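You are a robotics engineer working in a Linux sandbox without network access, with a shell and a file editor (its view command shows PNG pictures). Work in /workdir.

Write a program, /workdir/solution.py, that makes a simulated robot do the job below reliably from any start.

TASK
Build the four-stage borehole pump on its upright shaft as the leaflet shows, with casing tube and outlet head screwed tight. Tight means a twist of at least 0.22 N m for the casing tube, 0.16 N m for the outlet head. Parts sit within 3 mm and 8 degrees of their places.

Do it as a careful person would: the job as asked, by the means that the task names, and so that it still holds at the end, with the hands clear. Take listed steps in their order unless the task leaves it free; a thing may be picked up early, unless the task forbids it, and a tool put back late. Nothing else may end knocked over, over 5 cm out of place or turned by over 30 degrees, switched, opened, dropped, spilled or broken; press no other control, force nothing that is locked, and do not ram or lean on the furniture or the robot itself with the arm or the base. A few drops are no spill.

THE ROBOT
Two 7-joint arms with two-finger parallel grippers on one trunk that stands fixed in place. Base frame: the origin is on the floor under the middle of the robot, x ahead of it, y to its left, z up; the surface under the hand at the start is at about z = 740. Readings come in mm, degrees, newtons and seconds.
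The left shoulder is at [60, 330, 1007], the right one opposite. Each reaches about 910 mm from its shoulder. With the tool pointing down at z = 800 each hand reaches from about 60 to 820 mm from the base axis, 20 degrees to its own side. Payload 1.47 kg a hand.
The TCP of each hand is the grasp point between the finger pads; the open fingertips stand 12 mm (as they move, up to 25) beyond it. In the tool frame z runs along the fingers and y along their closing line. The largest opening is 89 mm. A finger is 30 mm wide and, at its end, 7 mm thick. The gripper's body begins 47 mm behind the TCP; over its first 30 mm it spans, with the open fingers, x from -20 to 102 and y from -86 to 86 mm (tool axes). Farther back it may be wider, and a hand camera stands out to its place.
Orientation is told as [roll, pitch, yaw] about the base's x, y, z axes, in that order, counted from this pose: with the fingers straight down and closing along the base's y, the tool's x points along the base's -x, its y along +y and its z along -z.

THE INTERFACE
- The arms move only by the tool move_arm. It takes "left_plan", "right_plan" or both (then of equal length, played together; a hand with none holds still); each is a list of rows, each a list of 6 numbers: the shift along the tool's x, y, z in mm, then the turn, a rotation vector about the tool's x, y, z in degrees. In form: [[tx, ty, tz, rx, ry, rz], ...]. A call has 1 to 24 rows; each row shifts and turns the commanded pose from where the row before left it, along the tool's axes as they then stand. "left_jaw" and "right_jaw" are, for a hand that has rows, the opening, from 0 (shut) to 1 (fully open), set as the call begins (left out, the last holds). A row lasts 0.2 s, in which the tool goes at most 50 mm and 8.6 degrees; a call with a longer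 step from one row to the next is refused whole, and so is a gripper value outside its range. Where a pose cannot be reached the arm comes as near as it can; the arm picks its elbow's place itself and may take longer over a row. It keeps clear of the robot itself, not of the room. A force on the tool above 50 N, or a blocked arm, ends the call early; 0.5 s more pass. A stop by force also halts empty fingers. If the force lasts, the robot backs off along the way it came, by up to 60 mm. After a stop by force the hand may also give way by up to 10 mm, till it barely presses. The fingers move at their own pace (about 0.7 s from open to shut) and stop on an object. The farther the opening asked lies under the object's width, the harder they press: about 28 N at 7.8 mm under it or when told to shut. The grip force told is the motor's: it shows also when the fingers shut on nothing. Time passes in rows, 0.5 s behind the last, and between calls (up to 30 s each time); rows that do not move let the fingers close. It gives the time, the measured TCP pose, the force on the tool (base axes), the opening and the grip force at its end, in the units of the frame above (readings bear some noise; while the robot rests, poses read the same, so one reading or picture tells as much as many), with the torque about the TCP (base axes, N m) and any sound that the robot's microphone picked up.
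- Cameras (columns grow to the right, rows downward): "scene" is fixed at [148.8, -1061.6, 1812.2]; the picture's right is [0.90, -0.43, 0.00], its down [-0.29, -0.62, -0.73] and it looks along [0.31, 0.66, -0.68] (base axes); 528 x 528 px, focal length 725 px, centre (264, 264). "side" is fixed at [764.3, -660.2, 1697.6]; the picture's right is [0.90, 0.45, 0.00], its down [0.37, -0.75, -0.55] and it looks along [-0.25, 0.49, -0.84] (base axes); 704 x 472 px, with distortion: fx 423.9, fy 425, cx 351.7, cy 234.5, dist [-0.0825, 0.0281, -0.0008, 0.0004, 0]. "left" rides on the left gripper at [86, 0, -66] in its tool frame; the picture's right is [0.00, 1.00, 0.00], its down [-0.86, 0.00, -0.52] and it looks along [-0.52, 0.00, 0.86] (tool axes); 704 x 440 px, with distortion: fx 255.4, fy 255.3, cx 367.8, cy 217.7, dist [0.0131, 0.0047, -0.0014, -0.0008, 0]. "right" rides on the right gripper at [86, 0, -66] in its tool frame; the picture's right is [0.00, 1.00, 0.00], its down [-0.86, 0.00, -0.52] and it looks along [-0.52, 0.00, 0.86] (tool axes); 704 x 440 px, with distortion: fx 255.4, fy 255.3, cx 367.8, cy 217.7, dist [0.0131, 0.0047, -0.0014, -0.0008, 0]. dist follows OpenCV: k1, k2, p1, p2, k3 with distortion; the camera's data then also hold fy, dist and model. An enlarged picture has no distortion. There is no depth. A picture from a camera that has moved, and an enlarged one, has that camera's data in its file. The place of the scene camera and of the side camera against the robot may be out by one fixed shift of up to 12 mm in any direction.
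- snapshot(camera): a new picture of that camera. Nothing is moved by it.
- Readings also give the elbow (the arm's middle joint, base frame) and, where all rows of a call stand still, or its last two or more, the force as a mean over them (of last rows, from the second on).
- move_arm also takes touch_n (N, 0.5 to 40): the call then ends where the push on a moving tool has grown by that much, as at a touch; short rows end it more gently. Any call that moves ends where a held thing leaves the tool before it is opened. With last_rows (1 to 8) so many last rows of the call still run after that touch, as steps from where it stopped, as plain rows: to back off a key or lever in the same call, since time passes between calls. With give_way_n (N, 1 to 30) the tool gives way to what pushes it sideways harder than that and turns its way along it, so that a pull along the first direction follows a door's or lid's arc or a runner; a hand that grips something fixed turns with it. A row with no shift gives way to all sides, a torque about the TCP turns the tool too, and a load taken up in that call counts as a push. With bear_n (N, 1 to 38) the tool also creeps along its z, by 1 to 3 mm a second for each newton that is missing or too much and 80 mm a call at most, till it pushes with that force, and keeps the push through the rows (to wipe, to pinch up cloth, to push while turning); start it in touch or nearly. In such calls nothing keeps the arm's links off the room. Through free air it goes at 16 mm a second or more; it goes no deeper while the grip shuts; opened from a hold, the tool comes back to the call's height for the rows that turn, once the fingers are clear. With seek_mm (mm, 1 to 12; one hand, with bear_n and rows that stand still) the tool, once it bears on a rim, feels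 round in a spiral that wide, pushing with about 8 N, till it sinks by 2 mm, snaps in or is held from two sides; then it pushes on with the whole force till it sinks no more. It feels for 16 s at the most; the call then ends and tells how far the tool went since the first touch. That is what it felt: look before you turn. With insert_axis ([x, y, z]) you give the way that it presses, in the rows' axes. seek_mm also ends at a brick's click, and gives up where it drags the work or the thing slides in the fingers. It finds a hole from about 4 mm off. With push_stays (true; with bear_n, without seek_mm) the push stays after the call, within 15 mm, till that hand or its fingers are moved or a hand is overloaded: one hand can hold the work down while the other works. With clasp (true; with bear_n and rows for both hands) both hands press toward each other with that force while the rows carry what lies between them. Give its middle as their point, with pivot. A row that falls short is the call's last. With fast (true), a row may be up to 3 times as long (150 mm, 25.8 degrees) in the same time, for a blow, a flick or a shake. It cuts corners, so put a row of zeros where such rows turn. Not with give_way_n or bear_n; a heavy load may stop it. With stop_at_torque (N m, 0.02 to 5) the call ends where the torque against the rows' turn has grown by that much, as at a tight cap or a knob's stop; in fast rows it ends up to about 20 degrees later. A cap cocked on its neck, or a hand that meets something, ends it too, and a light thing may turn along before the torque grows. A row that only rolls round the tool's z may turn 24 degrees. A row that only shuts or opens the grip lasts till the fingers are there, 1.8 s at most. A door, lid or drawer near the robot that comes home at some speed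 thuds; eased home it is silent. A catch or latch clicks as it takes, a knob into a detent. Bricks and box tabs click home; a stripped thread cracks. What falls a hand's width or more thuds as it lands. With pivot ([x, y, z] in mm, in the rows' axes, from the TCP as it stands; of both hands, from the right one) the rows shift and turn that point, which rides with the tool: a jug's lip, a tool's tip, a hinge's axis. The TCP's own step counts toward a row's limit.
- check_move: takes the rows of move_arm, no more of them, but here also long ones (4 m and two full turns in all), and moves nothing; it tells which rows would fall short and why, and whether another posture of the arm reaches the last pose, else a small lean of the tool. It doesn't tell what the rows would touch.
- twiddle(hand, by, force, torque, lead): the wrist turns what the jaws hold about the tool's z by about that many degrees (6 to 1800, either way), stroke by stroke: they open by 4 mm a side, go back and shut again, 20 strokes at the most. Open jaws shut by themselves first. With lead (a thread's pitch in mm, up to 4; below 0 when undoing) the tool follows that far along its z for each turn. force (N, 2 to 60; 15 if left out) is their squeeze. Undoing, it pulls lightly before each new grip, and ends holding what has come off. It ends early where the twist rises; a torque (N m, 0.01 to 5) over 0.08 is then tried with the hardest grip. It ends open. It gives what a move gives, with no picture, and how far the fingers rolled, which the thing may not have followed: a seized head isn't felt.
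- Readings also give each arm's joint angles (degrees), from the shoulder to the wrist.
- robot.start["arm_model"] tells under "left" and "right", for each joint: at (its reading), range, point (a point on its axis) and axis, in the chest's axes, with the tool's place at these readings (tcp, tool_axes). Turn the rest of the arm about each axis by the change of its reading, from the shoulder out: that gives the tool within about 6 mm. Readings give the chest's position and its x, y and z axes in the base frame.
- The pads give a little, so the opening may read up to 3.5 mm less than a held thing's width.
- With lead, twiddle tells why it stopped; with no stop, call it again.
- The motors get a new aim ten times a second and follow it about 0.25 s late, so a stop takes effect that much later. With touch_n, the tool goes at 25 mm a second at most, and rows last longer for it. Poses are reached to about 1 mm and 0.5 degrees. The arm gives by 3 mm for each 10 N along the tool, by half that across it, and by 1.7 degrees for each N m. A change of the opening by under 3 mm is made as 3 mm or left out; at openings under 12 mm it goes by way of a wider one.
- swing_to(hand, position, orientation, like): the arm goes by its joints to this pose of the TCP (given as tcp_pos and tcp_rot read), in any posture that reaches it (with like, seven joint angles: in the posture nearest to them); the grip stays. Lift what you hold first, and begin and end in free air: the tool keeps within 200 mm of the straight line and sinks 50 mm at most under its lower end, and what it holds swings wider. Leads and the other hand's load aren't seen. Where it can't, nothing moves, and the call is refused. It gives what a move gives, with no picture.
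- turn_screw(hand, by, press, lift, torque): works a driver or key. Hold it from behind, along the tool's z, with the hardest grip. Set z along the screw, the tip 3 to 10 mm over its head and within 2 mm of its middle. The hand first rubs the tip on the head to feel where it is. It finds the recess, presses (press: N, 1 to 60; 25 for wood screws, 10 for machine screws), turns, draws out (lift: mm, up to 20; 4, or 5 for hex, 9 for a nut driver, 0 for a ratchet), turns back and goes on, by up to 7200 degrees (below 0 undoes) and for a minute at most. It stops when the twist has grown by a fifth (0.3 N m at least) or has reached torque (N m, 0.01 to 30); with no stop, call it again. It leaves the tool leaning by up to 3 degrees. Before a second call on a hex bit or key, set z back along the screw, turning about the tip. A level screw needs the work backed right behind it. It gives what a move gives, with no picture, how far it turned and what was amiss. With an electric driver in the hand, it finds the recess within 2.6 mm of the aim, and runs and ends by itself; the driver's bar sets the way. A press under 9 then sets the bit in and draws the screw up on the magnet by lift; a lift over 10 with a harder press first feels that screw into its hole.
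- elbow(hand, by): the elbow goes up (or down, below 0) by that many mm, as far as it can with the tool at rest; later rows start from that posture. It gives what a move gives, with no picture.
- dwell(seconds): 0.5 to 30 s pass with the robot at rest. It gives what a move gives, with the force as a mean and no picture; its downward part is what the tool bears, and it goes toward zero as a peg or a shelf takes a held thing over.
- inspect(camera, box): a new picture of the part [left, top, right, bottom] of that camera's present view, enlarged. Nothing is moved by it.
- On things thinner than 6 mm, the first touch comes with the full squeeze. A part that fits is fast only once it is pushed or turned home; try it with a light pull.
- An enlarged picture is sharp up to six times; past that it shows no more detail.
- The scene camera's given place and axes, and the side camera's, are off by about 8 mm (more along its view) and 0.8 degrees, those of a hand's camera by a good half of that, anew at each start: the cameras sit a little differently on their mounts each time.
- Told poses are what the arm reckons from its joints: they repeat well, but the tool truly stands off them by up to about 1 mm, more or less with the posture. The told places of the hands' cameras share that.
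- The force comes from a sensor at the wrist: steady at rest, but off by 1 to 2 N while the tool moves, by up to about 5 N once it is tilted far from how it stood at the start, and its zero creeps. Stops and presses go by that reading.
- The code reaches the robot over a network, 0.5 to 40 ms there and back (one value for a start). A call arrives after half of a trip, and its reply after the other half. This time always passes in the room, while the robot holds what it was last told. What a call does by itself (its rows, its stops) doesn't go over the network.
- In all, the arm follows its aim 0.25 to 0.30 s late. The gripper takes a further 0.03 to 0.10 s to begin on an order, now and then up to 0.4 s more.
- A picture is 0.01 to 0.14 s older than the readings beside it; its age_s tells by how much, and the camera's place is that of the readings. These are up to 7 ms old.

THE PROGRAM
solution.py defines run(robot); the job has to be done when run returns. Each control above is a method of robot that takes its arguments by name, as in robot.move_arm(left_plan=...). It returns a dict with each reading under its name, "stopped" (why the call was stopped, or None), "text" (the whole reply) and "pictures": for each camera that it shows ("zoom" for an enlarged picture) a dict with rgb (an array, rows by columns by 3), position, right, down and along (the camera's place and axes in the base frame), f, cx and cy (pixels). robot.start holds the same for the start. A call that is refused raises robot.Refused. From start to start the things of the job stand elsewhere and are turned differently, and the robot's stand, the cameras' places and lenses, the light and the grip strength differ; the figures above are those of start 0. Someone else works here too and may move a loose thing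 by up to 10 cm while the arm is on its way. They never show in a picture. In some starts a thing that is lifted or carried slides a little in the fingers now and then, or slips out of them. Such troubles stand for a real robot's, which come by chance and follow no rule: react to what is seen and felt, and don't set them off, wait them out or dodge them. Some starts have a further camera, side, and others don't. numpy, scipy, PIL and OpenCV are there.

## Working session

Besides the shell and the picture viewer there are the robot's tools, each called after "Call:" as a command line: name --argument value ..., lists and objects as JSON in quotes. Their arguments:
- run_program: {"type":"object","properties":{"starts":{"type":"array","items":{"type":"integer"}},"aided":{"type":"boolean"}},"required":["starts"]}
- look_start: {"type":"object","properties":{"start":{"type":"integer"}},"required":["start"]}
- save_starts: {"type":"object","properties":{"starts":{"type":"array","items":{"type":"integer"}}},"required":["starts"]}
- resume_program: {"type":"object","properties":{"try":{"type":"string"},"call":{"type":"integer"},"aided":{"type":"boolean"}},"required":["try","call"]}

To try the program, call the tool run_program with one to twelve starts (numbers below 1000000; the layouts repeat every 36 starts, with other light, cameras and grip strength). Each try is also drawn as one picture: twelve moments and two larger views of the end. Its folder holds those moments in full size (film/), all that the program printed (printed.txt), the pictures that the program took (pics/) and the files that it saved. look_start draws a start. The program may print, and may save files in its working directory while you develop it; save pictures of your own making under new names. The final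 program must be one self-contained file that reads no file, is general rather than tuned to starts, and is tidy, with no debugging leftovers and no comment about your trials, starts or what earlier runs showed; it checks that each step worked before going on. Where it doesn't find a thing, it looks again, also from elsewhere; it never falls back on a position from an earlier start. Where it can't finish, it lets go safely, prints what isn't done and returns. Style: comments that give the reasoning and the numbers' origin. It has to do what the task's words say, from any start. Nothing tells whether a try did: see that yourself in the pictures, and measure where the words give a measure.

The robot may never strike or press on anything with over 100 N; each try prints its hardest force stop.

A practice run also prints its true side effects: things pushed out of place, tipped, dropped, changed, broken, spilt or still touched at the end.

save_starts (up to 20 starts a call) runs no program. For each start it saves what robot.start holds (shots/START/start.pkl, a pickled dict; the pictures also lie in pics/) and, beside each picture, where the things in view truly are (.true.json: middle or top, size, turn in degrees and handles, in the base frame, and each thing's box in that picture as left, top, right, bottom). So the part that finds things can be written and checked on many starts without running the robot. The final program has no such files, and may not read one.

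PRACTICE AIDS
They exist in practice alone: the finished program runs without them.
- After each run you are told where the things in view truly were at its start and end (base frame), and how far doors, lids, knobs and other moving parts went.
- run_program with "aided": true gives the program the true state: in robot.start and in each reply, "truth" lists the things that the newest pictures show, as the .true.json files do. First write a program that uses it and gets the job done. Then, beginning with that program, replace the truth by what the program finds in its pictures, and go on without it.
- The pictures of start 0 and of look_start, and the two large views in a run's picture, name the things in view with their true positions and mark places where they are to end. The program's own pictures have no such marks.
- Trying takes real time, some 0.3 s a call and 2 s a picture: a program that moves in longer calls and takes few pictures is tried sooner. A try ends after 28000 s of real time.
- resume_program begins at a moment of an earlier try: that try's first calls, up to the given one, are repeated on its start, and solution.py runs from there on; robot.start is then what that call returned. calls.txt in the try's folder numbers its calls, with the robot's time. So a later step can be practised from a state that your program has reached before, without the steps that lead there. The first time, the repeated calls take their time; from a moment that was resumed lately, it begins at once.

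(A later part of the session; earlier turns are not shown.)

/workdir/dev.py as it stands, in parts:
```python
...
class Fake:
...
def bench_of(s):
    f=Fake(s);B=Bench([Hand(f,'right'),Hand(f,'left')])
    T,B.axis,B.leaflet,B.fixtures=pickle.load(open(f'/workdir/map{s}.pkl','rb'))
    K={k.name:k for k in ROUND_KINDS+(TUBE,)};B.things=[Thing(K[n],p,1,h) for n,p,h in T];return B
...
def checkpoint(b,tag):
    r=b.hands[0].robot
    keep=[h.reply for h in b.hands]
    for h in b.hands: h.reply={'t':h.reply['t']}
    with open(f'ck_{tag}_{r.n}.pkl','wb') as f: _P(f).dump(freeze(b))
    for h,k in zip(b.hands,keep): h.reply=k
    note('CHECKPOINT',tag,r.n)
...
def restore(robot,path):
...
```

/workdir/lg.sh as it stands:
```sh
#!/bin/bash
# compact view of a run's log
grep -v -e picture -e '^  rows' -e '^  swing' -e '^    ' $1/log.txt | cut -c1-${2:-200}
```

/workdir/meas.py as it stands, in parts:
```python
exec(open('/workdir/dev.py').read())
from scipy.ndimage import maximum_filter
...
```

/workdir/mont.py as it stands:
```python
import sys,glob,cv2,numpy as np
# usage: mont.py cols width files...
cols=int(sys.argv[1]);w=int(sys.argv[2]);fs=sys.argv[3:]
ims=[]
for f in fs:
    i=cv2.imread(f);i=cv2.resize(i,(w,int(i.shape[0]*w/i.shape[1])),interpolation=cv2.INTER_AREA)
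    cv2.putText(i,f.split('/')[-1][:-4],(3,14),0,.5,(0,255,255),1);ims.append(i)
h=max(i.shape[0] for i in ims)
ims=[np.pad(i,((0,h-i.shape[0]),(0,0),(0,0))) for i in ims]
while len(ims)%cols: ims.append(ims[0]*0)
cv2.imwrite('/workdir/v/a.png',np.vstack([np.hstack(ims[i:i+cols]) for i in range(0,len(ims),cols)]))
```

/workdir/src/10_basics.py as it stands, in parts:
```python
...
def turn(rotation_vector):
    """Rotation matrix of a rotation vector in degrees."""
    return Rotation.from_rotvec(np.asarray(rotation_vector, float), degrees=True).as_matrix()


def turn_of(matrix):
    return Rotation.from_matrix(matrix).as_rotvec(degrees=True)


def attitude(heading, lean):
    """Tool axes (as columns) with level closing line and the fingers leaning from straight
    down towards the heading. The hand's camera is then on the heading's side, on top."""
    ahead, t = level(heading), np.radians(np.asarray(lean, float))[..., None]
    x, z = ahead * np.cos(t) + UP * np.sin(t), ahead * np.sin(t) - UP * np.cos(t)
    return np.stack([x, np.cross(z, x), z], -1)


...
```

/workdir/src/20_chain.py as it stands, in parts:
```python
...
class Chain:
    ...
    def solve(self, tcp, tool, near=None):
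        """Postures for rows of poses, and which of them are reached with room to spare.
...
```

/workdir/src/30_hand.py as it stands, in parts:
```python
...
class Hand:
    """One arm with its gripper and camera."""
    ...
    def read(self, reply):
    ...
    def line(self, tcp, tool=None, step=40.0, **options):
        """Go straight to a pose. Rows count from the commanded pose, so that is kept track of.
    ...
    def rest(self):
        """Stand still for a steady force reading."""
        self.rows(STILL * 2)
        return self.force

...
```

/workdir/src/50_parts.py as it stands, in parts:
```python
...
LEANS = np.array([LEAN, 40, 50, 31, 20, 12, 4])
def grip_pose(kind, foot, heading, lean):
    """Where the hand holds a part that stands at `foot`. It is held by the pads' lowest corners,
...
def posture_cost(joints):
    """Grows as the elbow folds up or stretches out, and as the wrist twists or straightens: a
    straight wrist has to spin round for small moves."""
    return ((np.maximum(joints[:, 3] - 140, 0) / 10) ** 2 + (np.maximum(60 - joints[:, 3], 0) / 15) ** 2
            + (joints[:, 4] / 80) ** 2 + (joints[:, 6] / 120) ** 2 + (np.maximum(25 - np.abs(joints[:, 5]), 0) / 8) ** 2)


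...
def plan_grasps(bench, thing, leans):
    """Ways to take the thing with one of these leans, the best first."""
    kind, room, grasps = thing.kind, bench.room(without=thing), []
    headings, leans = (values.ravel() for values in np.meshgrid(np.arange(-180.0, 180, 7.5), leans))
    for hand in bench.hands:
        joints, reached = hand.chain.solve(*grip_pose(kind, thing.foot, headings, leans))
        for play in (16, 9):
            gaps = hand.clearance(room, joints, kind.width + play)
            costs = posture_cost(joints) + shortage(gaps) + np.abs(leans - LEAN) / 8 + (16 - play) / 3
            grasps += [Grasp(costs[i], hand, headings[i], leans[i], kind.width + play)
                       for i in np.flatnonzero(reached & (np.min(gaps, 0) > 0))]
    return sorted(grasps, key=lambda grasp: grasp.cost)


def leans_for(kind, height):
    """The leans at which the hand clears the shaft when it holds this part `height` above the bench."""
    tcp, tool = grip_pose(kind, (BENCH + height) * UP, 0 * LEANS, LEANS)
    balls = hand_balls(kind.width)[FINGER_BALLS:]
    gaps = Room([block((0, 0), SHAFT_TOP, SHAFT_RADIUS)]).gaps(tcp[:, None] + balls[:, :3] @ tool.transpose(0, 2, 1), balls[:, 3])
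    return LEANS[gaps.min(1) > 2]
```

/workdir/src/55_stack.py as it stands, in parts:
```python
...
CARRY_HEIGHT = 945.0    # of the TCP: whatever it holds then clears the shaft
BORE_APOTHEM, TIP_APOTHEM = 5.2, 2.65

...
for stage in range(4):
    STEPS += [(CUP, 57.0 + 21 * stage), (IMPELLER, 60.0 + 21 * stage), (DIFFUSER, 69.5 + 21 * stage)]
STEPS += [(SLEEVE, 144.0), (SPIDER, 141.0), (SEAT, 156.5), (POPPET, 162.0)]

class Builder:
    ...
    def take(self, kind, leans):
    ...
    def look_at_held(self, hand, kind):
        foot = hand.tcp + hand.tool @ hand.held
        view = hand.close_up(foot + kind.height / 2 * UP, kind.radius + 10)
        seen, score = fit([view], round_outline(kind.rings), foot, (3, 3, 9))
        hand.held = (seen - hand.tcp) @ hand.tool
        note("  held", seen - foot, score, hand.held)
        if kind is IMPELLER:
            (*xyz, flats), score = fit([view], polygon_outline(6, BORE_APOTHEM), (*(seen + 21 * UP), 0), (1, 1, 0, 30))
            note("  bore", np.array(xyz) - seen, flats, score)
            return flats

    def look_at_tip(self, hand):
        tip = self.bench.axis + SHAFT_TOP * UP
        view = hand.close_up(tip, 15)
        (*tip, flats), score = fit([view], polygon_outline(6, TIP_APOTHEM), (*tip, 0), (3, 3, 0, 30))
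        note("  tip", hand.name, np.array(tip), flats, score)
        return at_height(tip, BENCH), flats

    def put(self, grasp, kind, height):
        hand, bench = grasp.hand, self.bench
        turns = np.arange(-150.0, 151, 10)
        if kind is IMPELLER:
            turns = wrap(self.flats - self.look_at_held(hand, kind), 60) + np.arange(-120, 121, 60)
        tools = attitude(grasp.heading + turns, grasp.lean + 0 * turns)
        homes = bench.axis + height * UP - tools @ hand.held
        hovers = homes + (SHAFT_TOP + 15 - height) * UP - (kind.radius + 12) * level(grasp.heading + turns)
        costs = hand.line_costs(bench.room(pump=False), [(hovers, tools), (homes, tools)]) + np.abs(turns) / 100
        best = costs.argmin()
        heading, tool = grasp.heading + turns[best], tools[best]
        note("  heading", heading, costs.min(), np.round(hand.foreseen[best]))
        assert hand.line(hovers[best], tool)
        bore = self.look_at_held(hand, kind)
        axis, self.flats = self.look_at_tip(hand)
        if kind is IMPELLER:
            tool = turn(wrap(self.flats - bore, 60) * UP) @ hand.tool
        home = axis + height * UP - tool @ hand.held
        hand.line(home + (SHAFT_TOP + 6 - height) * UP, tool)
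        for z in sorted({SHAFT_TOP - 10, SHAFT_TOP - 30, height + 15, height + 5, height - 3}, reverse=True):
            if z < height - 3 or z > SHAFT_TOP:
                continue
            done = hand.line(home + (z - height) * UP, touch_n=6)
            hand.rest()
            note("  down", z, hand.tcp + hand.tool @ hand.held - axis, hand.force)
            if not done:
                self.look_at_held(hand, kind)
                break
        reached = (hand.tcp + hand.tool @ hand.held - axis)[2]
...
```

```bash
cd /workdir; P=runs/019_start0/pics; python mont.py 3 470 $P/066* $P/097_zoom.png 2>/dev/null; python mont.py 3 470 $P/{066,097,127,135,139,142,144,145,159,163,191,195}_zoom.png && echo ok
cat > solution.py <<'E'
exec(open('/workdir/dev.py').read())
def run(robot):
    b=restore(robot,'/workdir/runs/019_start0/ck_5_*')
    for i,(kind,height) in list(enumerate(STEPS))[5:]:
        checkpoint(b,i)
        b.put(b.take(kind,leans_for(kind,height)),kind,height)
    checkpoint(b,18)
E
tail -2 runs/019_start0/calls.txt
```

```text
ok
166 201.6 s move_arm
167 201.6 s inspect
```

View /workdir/v/a.png

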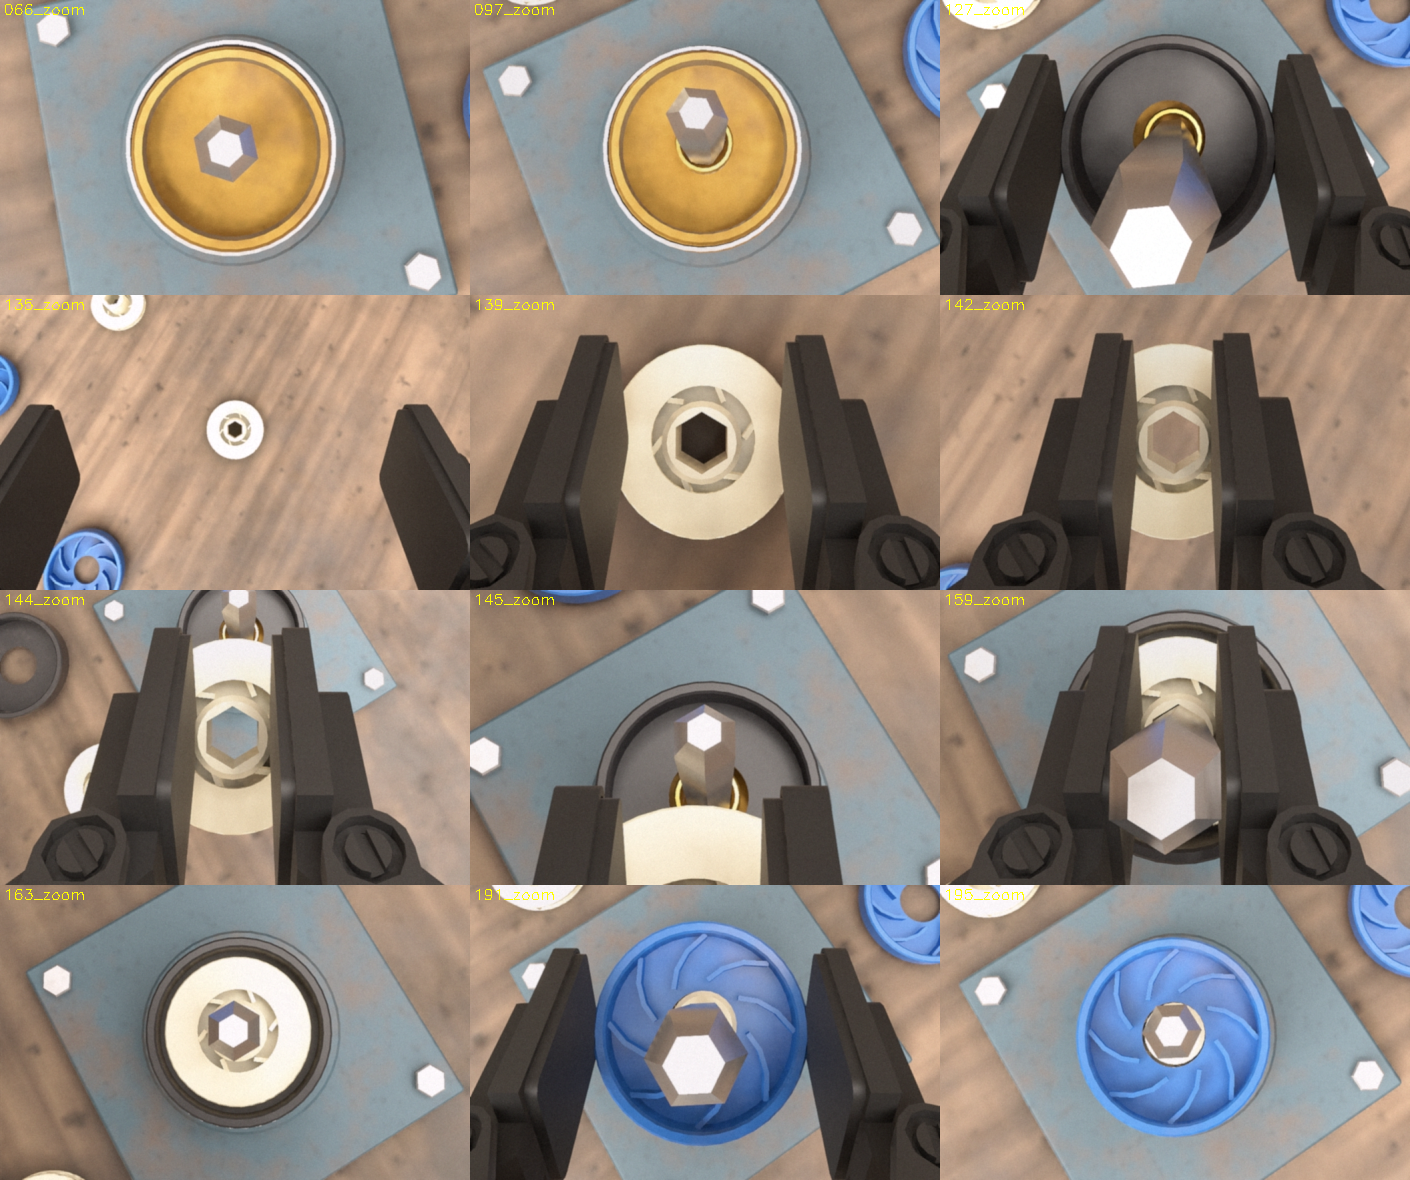

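Call:
resume_program --try "019_start0" --call 167

```text
start 0: the program crashed; ended at 328 s after 109 calls; force stops 0; side effects: bore cup3 is still touched; picture: runs/020_start0/film.png
truly, at the start (base frame, mm): strainer ring middle [465.0, -4.0, 753.0], turned -54.0 degrees; thrust spacer middle [765.0, 145.0, 746.0], turned -2.0 degrees; stage cup middle [673.0, -111.0, 748.0], turned 96.0 degrees; stage impeller middle [682.0, -193.0, 750.0], turned 100.0 degrees; stage diffuser middle [410.0, -97.0, 746.0], turned 165.0 degrees; stage cup middle [636.0, 167.0, 748.0], turned -103.0 degrees; stage impeller middle [660.0, -33.0, 750.0], turned 37.0 degrees; stage diffuser middle [787.0, -406.0, 746.0], turned -4.0 degrees; stage cup middle [337.0, 139.0, 748.0], turned 57.0 degrees; stage impeller middle [500.0, -272.0, 750.0], turned 70.0 degrees; stage diffuser middle [770.0, -204.0, 746.0], turned 54.0 degrees; stage cup middle [665.0, 263.0, 748.0], turned -99.0 degrees; stage impeller middle [367.0, -234.0, 750.0], turned 150.0 degrees; stage diffuser middle [554.0, -164.0, 746.0], turned -37.0 degrees; bearing sleeve middle [457.0, 83.0, 745.0], turned -76.0 degrees; bearing spider middle [718.0, 349.0, 749.0], turned -159.0 degrees
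truly, at the end (base frame, mm): strainer ring middle [565.0, -60.0, 775.0], turned -42.0 degrees; thrust spacer middle [566.0, -60.0, 794.0], turned -13.0 degrees; stage cup middle [673.0, -111.0, 748.0], turned 96.0 degrees; stage impeller middle [565.0, -60.0, 833.0], turned 30.0 degrees; stage diffuser middle [566.0, -60.0, 816.0], turned -176.0 degrees; stage cup middle [565.0, -60.0, 805.0], turned -123.0 degrees; stage impeller middle [660.0, -33.0, 750.0], turned 37.0 degrees; stage diffuser middle [787.0, -406.0, 746.0], turned -4.0 degrees; stage cup middle [562.0, -62.0, 851.0], turned 26.0 degrees; stage impeller middle [500.0, -272.0, 750.0], turned 70.0 degrees; stage diffuser middle [770.0, -204.0, 746.0], turned 54.0 degrees; stage cup middle [565.0, -60.0, 827.0], turned -129.0 degrees; stage impeller middle [565.0, -60.0, 812.0], turned 90.0 degrees; stage diffuser middle [565.0, -61.0, 838.0], turned -26.0 degrees; bearing sleeve middle [457.0, 83.0, 745.0], turned -76.0 degrees; bearing spider middle [718.0, 349.0, 749.0], turned -159.0 degrees
Traceback (most recent call last):
  File "solution.py", line 6, in run
    b.put(b.take(kind,leans_for(kind,height)),kind,height)
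    ~~~~~^^^^^^^^^^^^^^^^^^^^^^^^^^^^^^^^^^^^^^^^^^^^^^^^^
  File "/workdir/src/55_stack.py", line 99, in put
    raise Stuck(kind.name)
<run_path>.Stuck: stage cup
```

```bash
cd /workdir; ./lg.sh runs/020_start0 170; ls runs/020_start0/pics/*.png | tail -7 | tr '\n' ' '; python mont.py 3 470 $(ls runs/020_start0/pics/*.png | tail -6) && echo ok
```

```text
CHECKPOINT 5 167
TAKE stage cup [666.0, 259.26, 740.0] left -7.5 44.0 70 0.0
  at grasp [0.79, -0.54, 0.0] 0.75 (array([666.12, 262.82, 738.96]), np.float64(0.7288738519801503))
  heading -37.5 7.33 [40.0, 27.0, -4.0, 126.0, -7.0, -17.0, 7.0]
  held [0.96, 0.11, -0.56] 0.69 [-17.02, -0.68, 28.55]
  tip left [566.46, -60.83, 897.0] -30.0 0.96
  down 147.0 [1.64, 0.24, 147.55] [-0.3, 0.4, 0.2]
  down 127.0 [0.34, -0.16, 127.15] [-0.2, -0.2, 0.1]
  down 93.0 [0.44, -0.16, 92.85] [-0.2, 0.2, -0.2]
  down 83.0 [0.24, 0.04, 83.15] [-0.6, -0.2, 0.1]
  down 75.0 [1.3, -0.47, 78.87] [0.1, -0.2, 0.3]
  held [-0.93, -0.96, 0.56] 0.71 [-16.74, 0.65, 28.06]
PUT stage cup 78.0 79.43 [41.0, 27.0, -5.0, 125.0, -8.0, -17.0, 9.0]
  placed [0.26, -1.11, 80.07] 0.85
CHECKPOINT 6 194
TAKE stage impeller [682.5, -192.61, 740.0] right 15.0 44.0 32.5 0.0
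  at grasp [0.05, -0.15, 0.0] 0.76 (array([ 682.43, -192.58,  739.65]), np.float64(0.7618724929725791))
  held [0.19, 0.41, -0.89] 0.36 [-21.56, -0.35, 35.44]
  bore [0.23, -0.14, 21.0] -20.37 0.41
  heading -54.63 10.7 [94.0, 55.0, -65.0, 101.0, 5.0, 53.0, 92.0]
  held [-0.44, 1.41, -0.33] 0.38 [-22.81, -0.8, 34.71]
  bore [0.74, -0.49, 21.0] -32.59 0.83
  tip right [565.72, -60.05, 897.0] -29.63 0.95
  down 147.0 [0.44, 0.06, 146.67] [-1.4, -0.9, -1.7]
  down 127.0 [0.09, 0.1, 126.88] [-1.8, -0.7, -1.8]
  down 96.0 [-0.46, 0.26, 95.97] [-1.4, -0.9, -1.9]
  down 86.0 [-0.1, 0.42, 85.57] [-1.2, -1.1, -2.0]
  down 78.0 [-0.01, 0.5, 81.68] [-1.3, -0.7, -1.7]
  held [0.37, -0.19, 0.33] 0.25 [-22.3, -0.97, 34.73]
  bore [-1.19, 1.06, 21.0] 20.0 0.2
PUT stage impeller 81.0 82.01 [92.0, 49.0, -60.0, 104.0, -4.0, 50.0, 96.0]
  placed [0.22, 0.41, 82.63] 0.58
CHECKPOINT 7 223
TAKE stage diffuser [554.5, -163.0, 740.0] right 37.5 44.0 70 0.24
  at grasp [0.05, -0.05, 0.0] 0.93 (array([ 554.5 , -162.98,  740.  ]), np.float64(0.9330345721781568))
  heading 47.5 3.67 [7.0, 23.0, 4.0, 126.0, -76.0, -24.0, 45.0]
  held [0.0, 0.3, -0.33] 0.87 [-16.77, -0.2, 27.39]
  tip right [565.09, -59.46, 897.0] -30.0 0.97
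  down 147.0 [0.01, 0.04, 147.67] [0.9, -0.9, 2.9]
  down 127.0 [0.41, -0.26, 127.97] [0.7, -0.8, 2.7]
  down 105.5 [-0.17, -0.06, 106.36] [0.8, -1.0, 2.7]
  down 95.5 [0.63, -0.16, 95.86] [0.7, -1.0, 2.7]
  down 87.5 [-0.03, -0.47, 91.89] [0.6, -0.8, 2.9]
  held [-0.04, -0.11, 0.11] 0.78 [-16.77, -0.15, 27.24]
PUT stage diffuser 90.5 92.0 [-0.0, 23.0, 12.0, 128.0, -72.0, -22.0, 39.0]
  placed [0.11, -0.48, 93.36] 0.9
CHECKPOINT 8 252
TAKE stage cup [339.5, 138.12, 740.0] right 60.0 44.0 70 0.04
  at grasp [-0.1, 0.64, 0.0] 0.79 (array([336.93, 139.49, 740.25]), np.float64(0.7917068225238785))
  heading 30.0 5.84 [46.0, 18.0, -26.0, 138.0, -34.0, -22.0, 31.0]
  held [1.0, 0.15, 0.44] 0.71 [-15.18, 0.37, 27.37]
  tip right [563.69, -59.46, 897.0] -30.0 0.95
  down 147.0 [-0.67, -2.0, 151.1] [0.2, -1.3, 1.9]
  down 127.0 [-0.47, -2.1, 130.8] [0.1, -1.2, 2.1]
  down 114.0 [-0.57, -1.6, 117.6] [0.2, -1.4, 2.0]
  down 104.0 [-0.47, -1.8, 108.1] [0.3, -1.2, 1.8]
  down 96.0 [0.4, -1.51, 103.73] [1.2, -0.1, 3.0]
  held [-1.67, -0.15, -0.67] 0.76 [-16.73, -0.33, 26.78]
PUT stage cup 99.0 103.06 [136.0, -35.0, -112.0, 127.0, -115.0, 19.0, 87.0]
runs/020_start0/pics/290_zoom.png runs/020_start0/pics/293_zoom.png runs/020_start0/pics/296_zoom.png runs/020_start0/pics/301_zoom.png runs/020_start0/pics/302_zoom.png runs/020_start0/pics/315_zoom.png runs/020_start0/pics/316_zoom.png ok
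```

View /workdir/v/a.png

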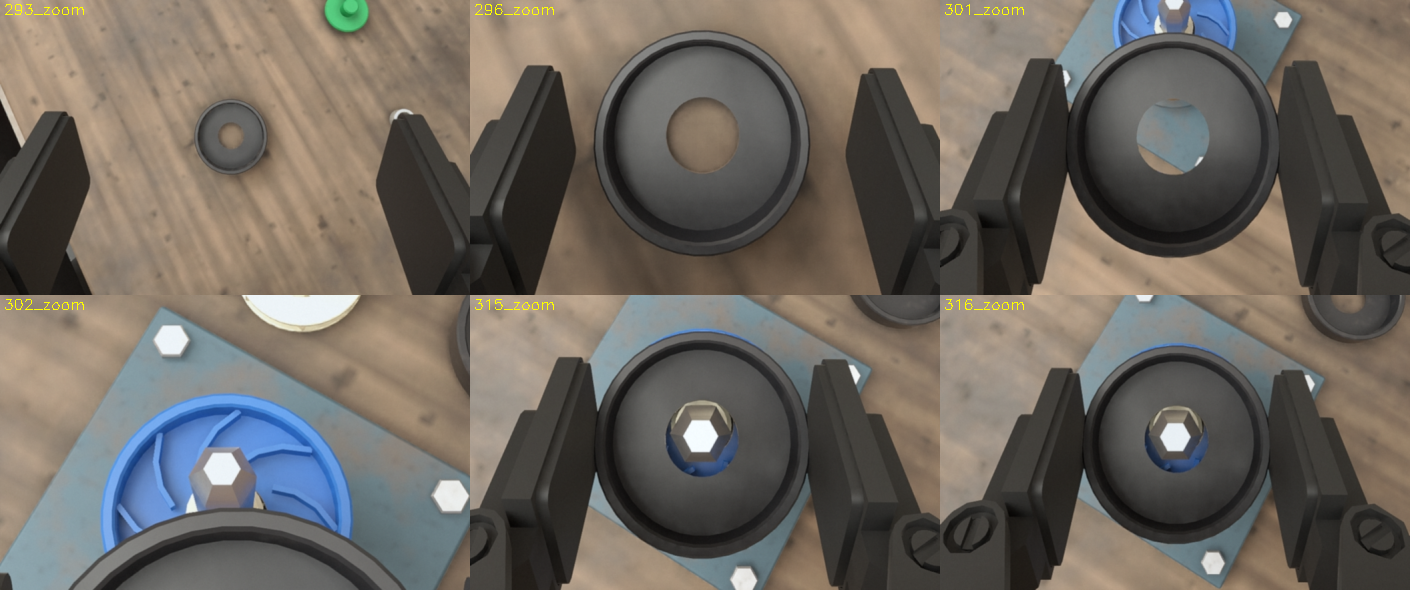

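```bash
cd /workdir; grep -v picture runs/020_start0/log.txt | tail -30 | cut -c1-250; grep -v picture runs/020_start0/log.txt | grep -A22 "CHECKPOINT 5" | tail -14| cut -c1-250
```

```text
TAKE stage cup [339.5, 138.12, 740.0] right 60.0 44.0 70 0.04
  rows right 300.8 1 {'right_jaw': 1.0} tcp [556.0, -70.5, 943.9] err [0.7, -0.4, -1.1] F [0.9, -0.8, 3.0] T [-0.16, 0.36, 0.19] w 88.5  
  swing right 304.2 tcp [335.8, 132.3, 944.7] j [89.0, -1.0, -32.0, 144.0, -15.0, -8.0, 12.0] dj 22.46 w 88.5  
  rows right 305.9 4 {'right_jaw': 0.7882882882882883} tcp [334.8, 132.0, 816.1] err [1.08, -1.14, 0.14] F [1.0, -0.7, 3.4] T [-0.27, 0.33, 0.18] w 69.6  
  rows right 308.4 2 {'touch_n': 5} tcp [335.2, 132.3, 770.6] err [1.48, -0.84, -0.36] F [1.0, -0.8, 3.4] T [-0.24, 0.33, 0.19] w 69.6  
  at grasp [-0.1, 0.64, 0.0] 0.79 (array([336.93, 139.49, 740.25]), np.float64(0.7917068225238785))
  rows right 310.0 1 {'right_jaw': 0.0} tcp [335.1, 132.3, 770.7] err [1.38, -0.84, -0.26] F [1.0, -0.6, 3.4] T [-0.24, 0.33, 0.18] w 53.7  
  rows right 311.9 5 {} tcp [334.2, 133.0, 945.3] err [0.48, -0.14, 0.3] F [0.9, -0.7, 3.2] T [-0.25, 0.32, 0.17] w 53.7  
  heading 30.0 5.84 [46.0, 18.0, -26.0, 138.0, -34.0, -22.0, 31.0]
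  rows right 314.9 8 {} tcp [523.2, -83.7, 944.5] err [-2.34, -1.46, 1.83] F [-1.7, -1.1, 0.8] T [0.08, 0.09, 0.12] w 53.7  
  held [1.0, 0.15, 0.44] 0.71 [-15.18, 0.37, 27.37]
  tip right [563.69, -59.46, 897.0] -30.0 0.95
  rows right 317.7 1 {} tcp [555.3, -64.0, 937.4] err [-1.19, -0.82, 4.17] F [0.3, -1.4, 1.7] T [0.05, 0.24, 0.2] w 53.7  
  rows right 318.9 1 {'touch_n': 6} tcp [555.9, -65.0, 921.4] err [-0.59, -1.82, 4.17] F [0.3, -1.4, 2.1] T [0.03, 0.27, 0.2] w 53.7  
  rows right 319.9 2 {} tcp [555.6, -65.0, 921.3] err [-0.89, -1.82, 4.07] F [0.2, -1.3, 1.9] T [0.03, 0.25, 0.19] w 53.7  
  down 147.0 [-0.67, -2.0, 151.1] [0.2, -1.3, 1.9]
  rows right 321.3 1 {'touch_n': 6} tcp [555.4, -64.8, 900.9] err [-1.09, -1.62, 3.67] F [0.4, -1.0, 1.7] T [0.01, 0.26, 0.18] w 53.7  
  rows right 322.2 2 {} tcp [555.8, -65.1, 901.0] err [-0.69, -1.92, 3.77] F [0.1, -1.2, 2.1] T [0.01, 0.26, 0.17] w 53.7  
  down 127.0 [-0.47, -2.1, 130.8] [0.1, -1.2, 2.1]
  rows right 323.3 1 {'touch_n': 6} tcp [555.6, -64.5, 887.6] err [-0.89, -1.32, 3.37] F [0.2, -1.3, 2.1] T [0.01, 0.26, 0.19] w 53.7  
  rows right 324.3 2 {} tcp [555.7, -64.6, 887.8] err [-0.79, -1.42, 3.57] F [0.2, -1.4, 2.0] T [0.03, 0.26, 0.2] w 53.7  
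  down 114.0 [-0.57, -1.6, 117.6] [0.2, -1.4, 2.0]
  rows right 325.2 1 {'touch_n': 6} tcp [555.7, -64.7, 878.2] err [-0.79, -1.52, 3.97] F [0.2, -1.3, 2.0] T [0.02, 0.26, 0.19] w 53.7  
  rows right 326.2 2 {} tcp [555.8, -64.8, 878.3] err [-0.69, -1.62, 4.07] F [0.3, -1.2, 1.8] T [0.02, 0.25, 0.18] w 53.7  
  down 104.0 [-0.47, -1.8, 108.1] [0.3, -1.2, 1.8]
  rows right 327.4 1 {'touch_n': 6} tcp [556.6, -64.6, 873.9] err [0.0, 0.0, 0.0] F [1.2, -0.4, 2.9] T [0.06, 0.22, 0.2] w 53.7 stopped in row 1 (right hand): the force on the tool changed by as much as was asked; the commanded pose now lies on the r
  rows right 328.4 2 {} tcp [556.6, -64.6, 873.9] err [0.0, 0.0, 0.0] F [1.2, -0.1, 3.0] T [0.08, 0.19, 0.19] w 53.7  
  down 96.0 [0.4, -1.51, 103.73] [1.2, -0.1, 3.0]
  held [-1.67, -0.15, -0.67] 0.76 [-16.73, -0.33, 26.78]
PUT stage cup 99.0 103.06 [136.0, -35.0, -112.0, 127.0, -115.0, 19.0, 87.0]
  heading -37.5 7.33 [40.0, 27.0, -4.0, 126.0, -7.0, -17.0, 7.0]
  rows left 215.9 9 {} tcp [530.1, -30.5, 943.9] err [1.01, 0.72, 0.09] F [-0.6, -0.7, -0.3] T [0.05, -0.02, 0.04] w 54.0  
  held [0.96, 0.11, -0.56] 0.69 [-17.02, -0.68, 28.55]
  tip left [566.46, -60.83, 897.0] -30.0 0.96
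  rows left 217.0 2 {} tcp [562.2, -55.8, 936.0] err [2.17, 0.95, 0.63] F [0.0, 0.2, 0.0] T [-0.03, 0.0, -0.04] w 54.0  
  rows left 218.2 1 {'touch_n': 6} tcp [562.0, -55.8, 919.8] err [1.97, 0.95, 0.43] F [-0.3, 0.2, 0.0] T [0.0, -0.01, -0.01] w 54.0  
  rows left 220.0 2 {} tcp [561.6, -56.5, 919.9] err [1.57, 0.25, 0.53] F [-0.3, 0.4, 0.2] T [0.0, 0.01, -0.04] w 54.0  
  down 147.0 [1.64, 0.24, 147.55] [-0.3, 0.4, 0.2]
  rows left 221.4 1 {'touch_n': 6} tcp [560.3, -56.8, 899.1] err [0.27, -0.05, -0.27] F [-0.3, -0.2, -0.2] T [0.03, -0.02, 0.02] w 54.0  
  rows left 222.3 2 {} tcp [560.3, -56.9, 899.5] err [0.27, -0.15, 0.13] F [-0.2, -0.2, 0.1] T [0.04, 0.02, 0.01] w 54.0  
  down 127.0 [0.34, -0.16, 127.15] [-0.2, -0.2, 0.1]
  rows left 224.3 1 {'touch_n': 6} tcp [560.4, -56.7, 864.7] err [0.37, 0.05, -0.67] F [-0.1, 0.1, 0.1] T [0.01, 0.01, -0.03] w 54.0  
  rows left 225.2 2 {} tcp [560.4, -56.9, 865.2] err [0.37, -0.15, -0.17] F [-0.2, 0.2, -0.2] T [-0.01, -0.01, -0.03] w 54.0  
  down 93.0 [0.44, -0.16, 92.85] [-0.2, 0.2, -0.2]
```

```bash
cd /workdir; cat meas.py | head -40; python - <<'E'
import cv2,numpy as np
P='runs/019_start0/pics/'
o=[]
for n in ('139','142','144','163'):
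    i=cv2.imread(P+n+'_zoom.png');h,w=i.shape[:2];o.append(cv2.resize(i[h//2-100:h//2+100,w//2-100:w//2+100],(400,400),interpolation=cv2.INTER_CUBIC))
cv2.imwrite('v/a.png',np.hstack(o))
E
```

```text
exec(open('/workdir/dev.py').read())
from scipy.ndimage import maximum_filter
def grads(v,s=1.):
    g=cv2.GaussianBlur(v.tone,(0,0),s)
    v.gx=cv2.Sobel(g,cv2.CV_32F,1,0)/8;v.gy=cv2.Sobel(g,cv2.CV_32F,0,1)/8
def energy(V,c,r,z,n=120):
    a=np.linspace(0,2*np.pi,n,endpoint=False);E=0
    r=np.asarray(r,float)[...,None];z=np.asarray(z,float)[...,None]
    P=np.stack(np.broadcast_arrays(c[0]+r*np.cos(a),c[1]+r*np.sin(a),z+0*a),-1)
    for v in V:
        uv=v.project(P);t=np.roll(uv,-1,-2)-np.roll(uv,1,-2);t/=np.linalg.norm(t,axis=-1,keepdims=True)+1e-9
        e=np.linalg.norm(sample(v.gx,uv)*t[...,1:2]-sample(v.gy,uv)*t[...,0:1],axis=-1)
        E=E+np.sqrt(e).mean(-1)
    return E/len(V)
def rz(V,c,rr,zz,top=14,z0=740):
    E=np.array([energy(V,c,rr,np.full(len(rr),z)) for z in zz])
    m=(maximum_filter(E,(9,5))==E);idx=np.argwhere(m);idx=sorted(idx,key=lambda i:-E[tuple(i)])[:top]
    print([(round(float(rr[j]),2),round(float(zz[i]-z0),1),round(float(E[i,j]),2)) for i,j in idx])
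    return E
def measure(name,V,p,r,z,zmax,top=9):
    for v in V:grads(v)
    best=None
    for dx in np.arange(-3,3.1,.5):
        for dy in np.arange(-3,3.1,.5):
            rr,zz=np.meshgrid(np.arange(r-1.5,r+1.6,.25),np.arange(z-3,z+3.1,.5))
            E=energy(V,(p[0]+dx,p[1]+dy),rr.ravel(),740+zz.ravel(),48);k=E.argmax()
            if best is None or E[k]>best[0]: best=(E[k],p[0]+dx,p[1]+dy,rr.ravel()[k],740+zz.ravel()[k])
    o=minimize(lambda q:-energy(V,q[:2],[q[2]],[q[3]])[0],best[1:],method='Powell').x
    print(name,o)
    return rz(V,o[:2],np.arange(3,32,.1),np.arange(738,740+zmax,.25),top)
```

View /workdir/v/a.png

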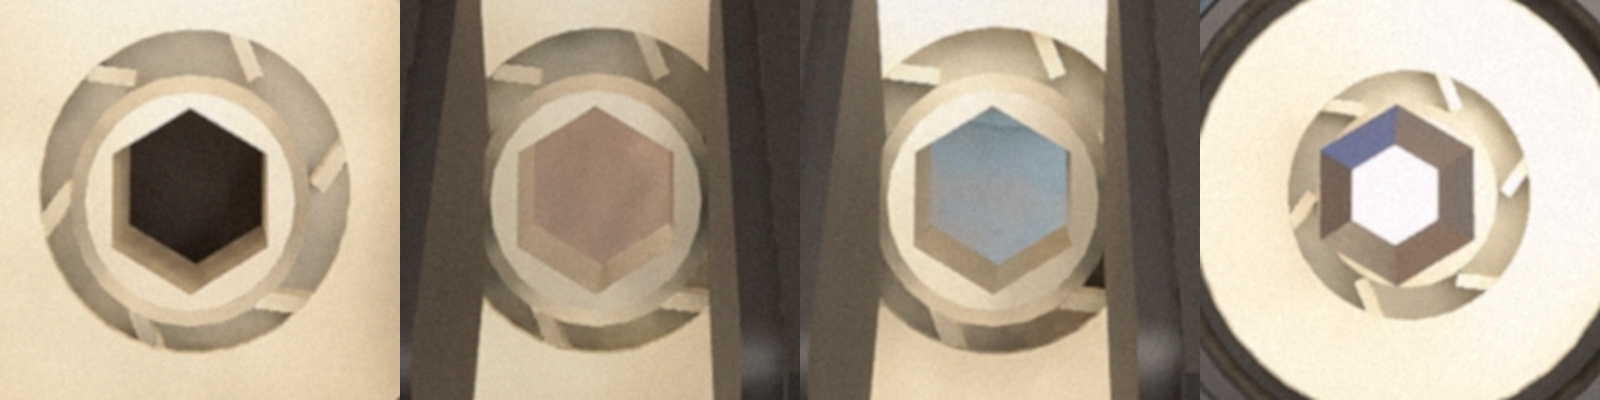

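```bash
cd /workdir; grep -n "311.9\|314.9" runs/020_start0/calls.txt; cat > solution.py <<'E'
exec(open('/workdir/dev.py').read())
def run(robot):
    b=restore(robot,'/workdir/runs/020_start0/ck_8_*')
    h=b.hands[0];h.read(robot.start);h.aim=np.array([333.72,133.14,945]),attitude(60,44)
    tcp=np.array([525.54,-82.24,942.67]);tool=attitude(30,44)
    r=robot.check_move(right_plan=[[*(h.aim[1].T@(tcp-h.aim[0])).tolist(),*turn_of(h.aim[1].T@tool).tolist()]])
    print({k:v for k,v in r.items() if k!='pictures'})
    h.line(tcp,tool);print(h.reply['text'],list(h.reply))
    h.rest();print(h.tcp,h.joints)
    r=robot.inspect(camera='right',box=[200,100,400,300]);print(r['text'],list(r))
E
```

```text
260:260 311.9 s move_arm
261:261 314.9 s move_arm
262:262 314.9 s inspect
```

Call:
resume_program --try "020_start0" --call 260

```text
start 0: the program ran to its end; ended at 315 s after 4 calls; force stops 0; side effects: bore cup3 is still touched; bore cup3 does not stay where it was left; picture: runs/021_start0/film.png
truly, at the start (base frame, mm): strainer ring middle [465.0, -4.0, 753.0], turned -54.0 degrees; thrust spacer middle [765.0, 145.0, 746.0], turned -2.0 degrees; stage cup middle [673.0, -111.0, 748.0], turned 96.0 degrees; stage impeller middle [682.0, -193.0, 750.0], turned 100.0 degrees; stage diffuser middle [410.0, -97.0, 746.0], turned 165.0 degrees; stage cup middle [636.0, 167.0, 748.0], turned -103.0 degrees; stage impeller middle [660.0, -33.0, 750.0], turned 37.0 degrees; stage diffuser middle [787.0, -406.0, 746.0], turned -4.0 degrees; stage cup middle [337.0, 139.0, 748.0], turned 57.0 degrees; stage impeller middle [500.0, -272.0, 750.0], turned 70.0 degrees; stage diffuser middle [770.0, -204.0, 746.0], turned 54.0 degrees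; stage cup middle [665.0, 263.0, 748.0], turned -99.0 degrees; stage impeller middle [367.0, -234.0, 750.0], turned 150.0 degrees; stage diffuser middle [554.0, -164.0, 746.0], turned -37.0 degrees; bearing sleeve middle [457.0, 83.0, 745.0], turned -76.0 degrees; bearing spider middle [718.0, 349.0, 749.0], turned -159.0 degrees
truly, at the end (base frame, mm): strainer ring middle [565.0, -60.0, 775.0], turned -42.0 degrees; stage cup middle [673.0, -111.0, 748.0], turned 96.0 degrees; stage impeller middle [565.0, -60.0, 834.0], turned 31.0 degrees; stage diffuser middle [565.0, -60.0, 816.0], turned -176.0 degrees; stage cup middle [565.0, -60.0, 805.0], turned -123.0 degrees; stage impeller middle [660.0, -33.0, 750.0], turned 37.0 degrees; stage diffuser middle [787.0, -406.0, 746.0], turned -4.0 degrees; stage cup middle [528.0, -80.0, 921.0], turned 26.0 degrees; stage impeller middle [500.0, -272.0, 750.0], turned 70.0 degrees; stage diffuser middle [770.0, -204.0, 746.0], turned 54.0 degrees; stage cup middle [565.0, -60.0, 827.0], turned -130.0 degrees; stage impeller middle [565.0, -60.0, 812.0], turned 90.0 degrees; stage diffuser middle [565.0, -59.0, 838.0], turned -26.0 degrees; bearing sleeve middle [457.0, 83.0, 745.0], turned -76.0 degrees; bearing spider middle [718.0, 349.0, 749.0], turned -159.0 degrees; valve seat middle [719.0, 43.0, 746.0], turned -173.0 degrees
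{'stopped': None, 'text': 'every row is in reach', 'every row is in reach': ''}
t: 313.8
left_tcp_pos: [379.9, 449.7, 1099.7]
left_tcp_rot: [-0.2, 15.0, -160.1]
left_contact_force: [-0.2, -0.3, 0.2]
left_ft_torque: [0.03, -0.04, -0.01]
left_grip_width: 88.8
left_finger_force: 0.1
left_joint angles: [-20.2, -38.9, -0.2, 133.4, -0.2, 70.5, -0.4]
left_elbow: [-73.9, 280.9, 1268.1]
right_tcp_pos: [521.9, -84.7, 944.5]
right_tcp_rot: [0.9, 43.8, -150.2]
right_contact_force: [-0.3, -1.4, 0.2]
right_ft_torque: [0.08, 0.14, 0.18]
right_grip_width: 53.7
right_finger_force: 27.7
right_joint angles: [54.8, -2.9, -35.6, 143.9, -47.5, -7.1, 38.4]
right_elbow: [100.9, -324.9, 1302.0]
right joints allow a turn about the tool's z of: [220.0, -240.0]
chest position: [0.2, -0.0, 1007.0]
chest axes: [[1.0, 0.0, 0.0001], [0.0, 1.0, 0.0003], [-0.0001, -0.0003, 1.0]] ['stopped', 'text', 't', 'left_tcp_pos', 'left_tcp_rot', 'left_contact_force', 'left_ft_torque', 'left_grip_width', 'left_finger_force', 'left_joint angles', 'left_elbow', 'right_tcp_pos', 'right_tcp_rot', 'right_contact_force', 'right_ft_torque', 'right_grip_width', 'right_finger_force', 'right_joint angles', 'right_elbow', "right joints allow a turn about the tool's z of", 'chest position', 'chest axes', 'pictures']
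[521.2 -83.4 943.7] [ 54.7  -2.7 -35.4 143.8 -47.7  -7.1  38.6]
2.21 times; it has an f, cx and cy of its own ['stopped', 'text', '2.21 times; it has an f, cx and cy of its own', 'pictures']
```

```bash
cd /workdir; python - <<'E'
s=open('src/50_parts.py').read()
s=s.replace('''            + (joints[:, 4] / 80) ** 2 + (joints[:, 6] / 120) ** 2 + (np.maximum(25 - np.abs(joints[:, 5]), 0) / 8) ** 2)''','''            + (joints[:, 4] / 110) ** 4 + (joints[:, 6] / 110) ** 4 + (np.maximum(35 - np.abs(joints[:, 5]), 0) / 8) ** 2)''')
s=s.replace('''        joints, reached = hand.chain.solve(*grip_pose(kind, thing.foot, headings, leans))
''','''        tcps, tools = grip_pose(kind, thing.foot, headings, leans)
        joints, reached = hand.chain.solve(tcps, tools)
        raised, also = hand.chain.solve(tcps * [1, 1, 0] + CARRY_HEIGHT * UP, tools, joints)
        strain = np.max([posture_cost(joints + share * (raised - joints)) for share in (0, 0.5, 1)], 0)
''').replace('costs = posture_cost(joints) + shortage','costs = strain + shortage').replace('np.flatnonzero(reached & ','np.flatnonzero(reached & also & ')
open('src/50_parts.py','w').write(s)
s=open('src/55_stack.py').read()
s=s.replace("(CUP, 57.0 + 21 * stage), (IMPELLER, 60.0 + 21 * stage), (DIFFUSER, 69.5 + 21 * stage)","(CUP, 57.7 + 21.6 * stage), (IMPELLER, 60.3 + 21.6 * stage), (DIFFUSER, 70.2 + 21.6 * stage)")
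s=s.replace("(SLEEVE, 144.0), (SPIDER, 141.0), (SEAT, 156.5), (POPPET, 162.0)","(SLEEVE, 146.7), (SPIDER, 144.0), (SEAT, 159.5), (POPPET, 165.0)").replace("5.2, 2.65","5.35, 2.65")
s=s.replace('''        if kind is IMPELLER:
            tool = turn(wrap''','''        if kind is IMPELLER:
            tool = turn(wrap''').replace('''        axis, self.flats = self.look_at_tip(hand)
''','''        axis, self.flats = self.look_at_tip(hand) if kind is not POPPET else (self.axis, 0)
        self.axis = axis
''').replace("hovers = homes + (SHAFT_TOP + 15 - height) * UP","top = max(SHAFT_TOP, bench.stack_top)\n        hovers = homes + (top + 15 - height) * UP").replace("hand.line(home + (SHAFT_TOP + 6 - height) * UP, tool)","hand.line(home + (top + 6 - height) * UP, tool)").replace("if z < height - 3 or z > SHAFT_TOP:","if z < height - 3 or z > top:").replace("height - 3}","height - 6}").replace("z < height - 3","z < height - 6")
open('src/55_stack.py','w').write(s)
E
cat > /tmp/b.py <<'E'
exec(open('dev.py').read())
for n in range(20):
    try: f=Fake(n)
    except Exception: continue
    for nm in ('left','right'):
        h=Hand(f,nm);c=h.camera
        print(n,(np.array(c['position'])-h.tcp)@h.tool,np.array(c['along'])@h.tool,round(c['f'],1),end=' | ')
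    print()
B=bench_of(0)
for t in B.things:
    if t.kind in(TUBE,HEAD):continue
    g=plan_grasps(B,t,LEANS[:3])[0];j=g.hand.chain.solve(*grip_pose(t.kind,t.foot,g.heading,g.lean))[0][0]
    print(t.kind.name,t.foot,g.hand.name,g.heading,g.lean,round(g.cost,2),j.round())
E
python /tmp/b.py
```

```text
0 [ 86.1  -1.2 -66. ] [-0.52  0.    0.86] 255.4 | 0 [ 85.8   0.1 -65.6] [-0.52 -0.    0.86] 255.4 | 
1 [ 84.8    0.83 -66.  ] [-0.52 -0.    0.86] 255.4 | 1 [ 86.9   0.5 -65.5] [-0.52 -0.    0.86] 255.4 | 
2 [ 86.7   1.9 -66.4] [-0.52 -0.    0.86] 255.4 | 2 [ 86.9   -0.37 -65.7 ] [-0.52 -0.    0.86] 255.4 | 
3 [ 87.31   1.81 -66.16] [-0.52  0.    0.86] 255.4 | 3 [ 87.4  -0.3 -65.6] [-0.52  0.    0.86] 255.4 | 
4 [ 87.2  -1.4 -66.3] [-0.52 -0.    0.86] 255.4 | 4 [ 85.8  -0.1 -65.5] [-0.52  0.    0.86] 255.4 | 
5 [ 85.59  -1.35 -66.25] [-0.52 -0.    0.86] 255.4 | 5 [ 85.8   0.4 -65.7] [-0.52 -0.    0.86] 255.4 | 
6 [ 85.4   -0.45 -66.1 ] [-0.52 -0.    0.86] 255.4 | 6 [ 86.1    0.15 -65.7 ] [-0.52 -0.    0.86] 255.4 | 
7 [ 84.8   0.7 -66.1] [-0.52  0.    0.86] 255.4 | 7 [ 86.9    0.53 -65.4 ] [-0.52  0.    0.86] 255.4 | 
8 [ 88.3    0.39 -66.2 ] [-0.52  0.    0.86] 255.4 | 8 [ 86.8   -0.29 -65.5 ] [-0.52  0.    0.86] 255.4 | 
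9 [ 87.2   1.7 -66.1] [-0.52 -0.    0.86] 255.4 | 9 [ 86.9  -0.5 -65.5] [-0.52 -0.    0.86] 255.4 | 
10 [ 87.8   -0.12 -66.2 ] [-0.52 -0.    0.86] 255.4 | 10 [ 86.4  -0.2 -65.8] [-0.52 -0.    0.86] 255.4 | 
11 [ 87.7  -0.8 -66.1] [-0.52  0.    0.86] 255.4 | 11 [ 85.99  -0.51 -65.75] [-0.52  0.    0.86] 255.4 | 
12 [ 86.9    0.49 -62.6 ] [-0.52  0.    0.86] 255.4 | 12 [ 86.81  -0.57 -65.55] [-0.52  0.    0.86] 255.4 | 
13 [ 87.4   -0.55 -66.1 ] [-0.52 -0.    0.86] 255.4 | 13 [ 86.2   -0.37 -66.  ] [-0.52 -0.    0.86] 255.4 | 
14 [ 86.82  -1.9  -66.05] [-0.52  0.    0.86] 255.4 | 14 [ 85.8    0.05 -65.5 ] [-0.52 -0.    0.86] 255.4 | 
15 [ 87.2   -1.14 -66.2 ] [-0.52  0.    0.86] 255.4 | 15 [ 85.81  -0.19 -65.65] [-0.52 -0.    0.86] 255.4 | 
16 [ 85.7    1.32 -66.2 ] [-0.52 -0.    0.86] 255.4 | 16 [ 87.    0.2 -65.7] [-0.52  0.    0.86] 255.4 | 
17 [ 86.5  -1.6 -65.3] [-0.52 -0.    0.86] 255.4 | 17 [ 85.87  -0.36 -65.4 ] [-0.52 -0.    0.86] 255.4 | 
18 [ 86.5   1.7 -66.3] [-0.52 -0.    0.86] 255.4 | 18 [ 86.71  -0.2  -65.55] [-0.52 -0.    0.86] 255.4 | 
19 [ 87.    1.5 -66. ] [-0.52  0.    0.86] 255.4 | 19 [ 87.1   0.1 -66. ] [-0.52  0.    0.86] 255.4 | 
valve seat [719.71  42.82 740.  ] right -22.5 44.0 0.48 [ 52.  63. -24.  68. -33.  36.  91.]
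strainer ring [466.    -5.44 740.  ] left -60.0 50.0 1.43 [ 17.  35.   7. 142. -37. -45.  -1.]
stage diffuser [ 770.07 -203.51  740.  ] right -45.0 44.0 0.64 [ 36.  57. -26.  79. -36.  35.  98.]
stage diffuser [ 787.57 -405.01  740.  ] right -60.0 44.0 0.59 [ 19.  59. -25.  77. -35.  35.  96.]
stage diffuser [ 555.   -163.37  740.  ] left 22.5 44.0 0.88 [ 70.  58. -21.  75. -36.  48. 106.]
stage diffuser [411. -97. 740.] left -75.0 50.0 1.41 [ 24.  40.   9. 134. -45. -41.   1.]
stage impeller [ 682.5 -192.8  740. ] left 0.0 44.0 0.57 [ 56.  70. -22.  55. -28.  31.  74.]
stage impeller [ 500.5  -271.94  740.  ] left 0.0 44.0 0.54 [ 77.  60. -24.  72. -34.  37.  94.]
stage impeller [660.  -32.8 740. ] left -90.0 44.0 0.77 [   4.   54.   24.   83.   38.   38. -102.]
stage impeller [ 367.5 -233.4  740. ] left 0.0 44.0 1.12 [ 92.  45. -24.  98. -45.  37. 112.]
bearing spider [718.68 349.15 740.  ] left -60.0 44.0 1.01 [ -32.   49.   25.   93.   42.   37. -110.]
poppet [467.5  177.53 740.  ] right -7.5 44.0 1.04 [ 82.  46. -26.  98. -45.  34. 110.]
stage cup [ 674.   -110.85  740.  ] right 82.5 44.0 1.07 [ -11.   48.   25.   94.   43.   38. -111.]
stage cup [339.5  138.32 740.  ] right 82.5 50.0 1.39 [ 34.  39.   8. 136. -43. -43.  -0.]
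stage cup [665.93 262.74 740.  ] left -67.5 44.0 1.38 [ -26.   41.   25.  105.   51.   35. -118.]
stage cup [636.89 166.23 740.  ] right -15.0 44.0 0.51 [ 62.  65. -22.  63. -33.  42.  93.]
bearing sleeve [458.    83.13 740.  ] right 22.5 50.0 1.52 [ 72.  41. -10. 130.  45. -39.  -2.]
thrust spacer [765.5 145.1 740. ] left -67.5 44.0 0.67 [-11.  58.  26.  79.  35.  33. -96.]
```

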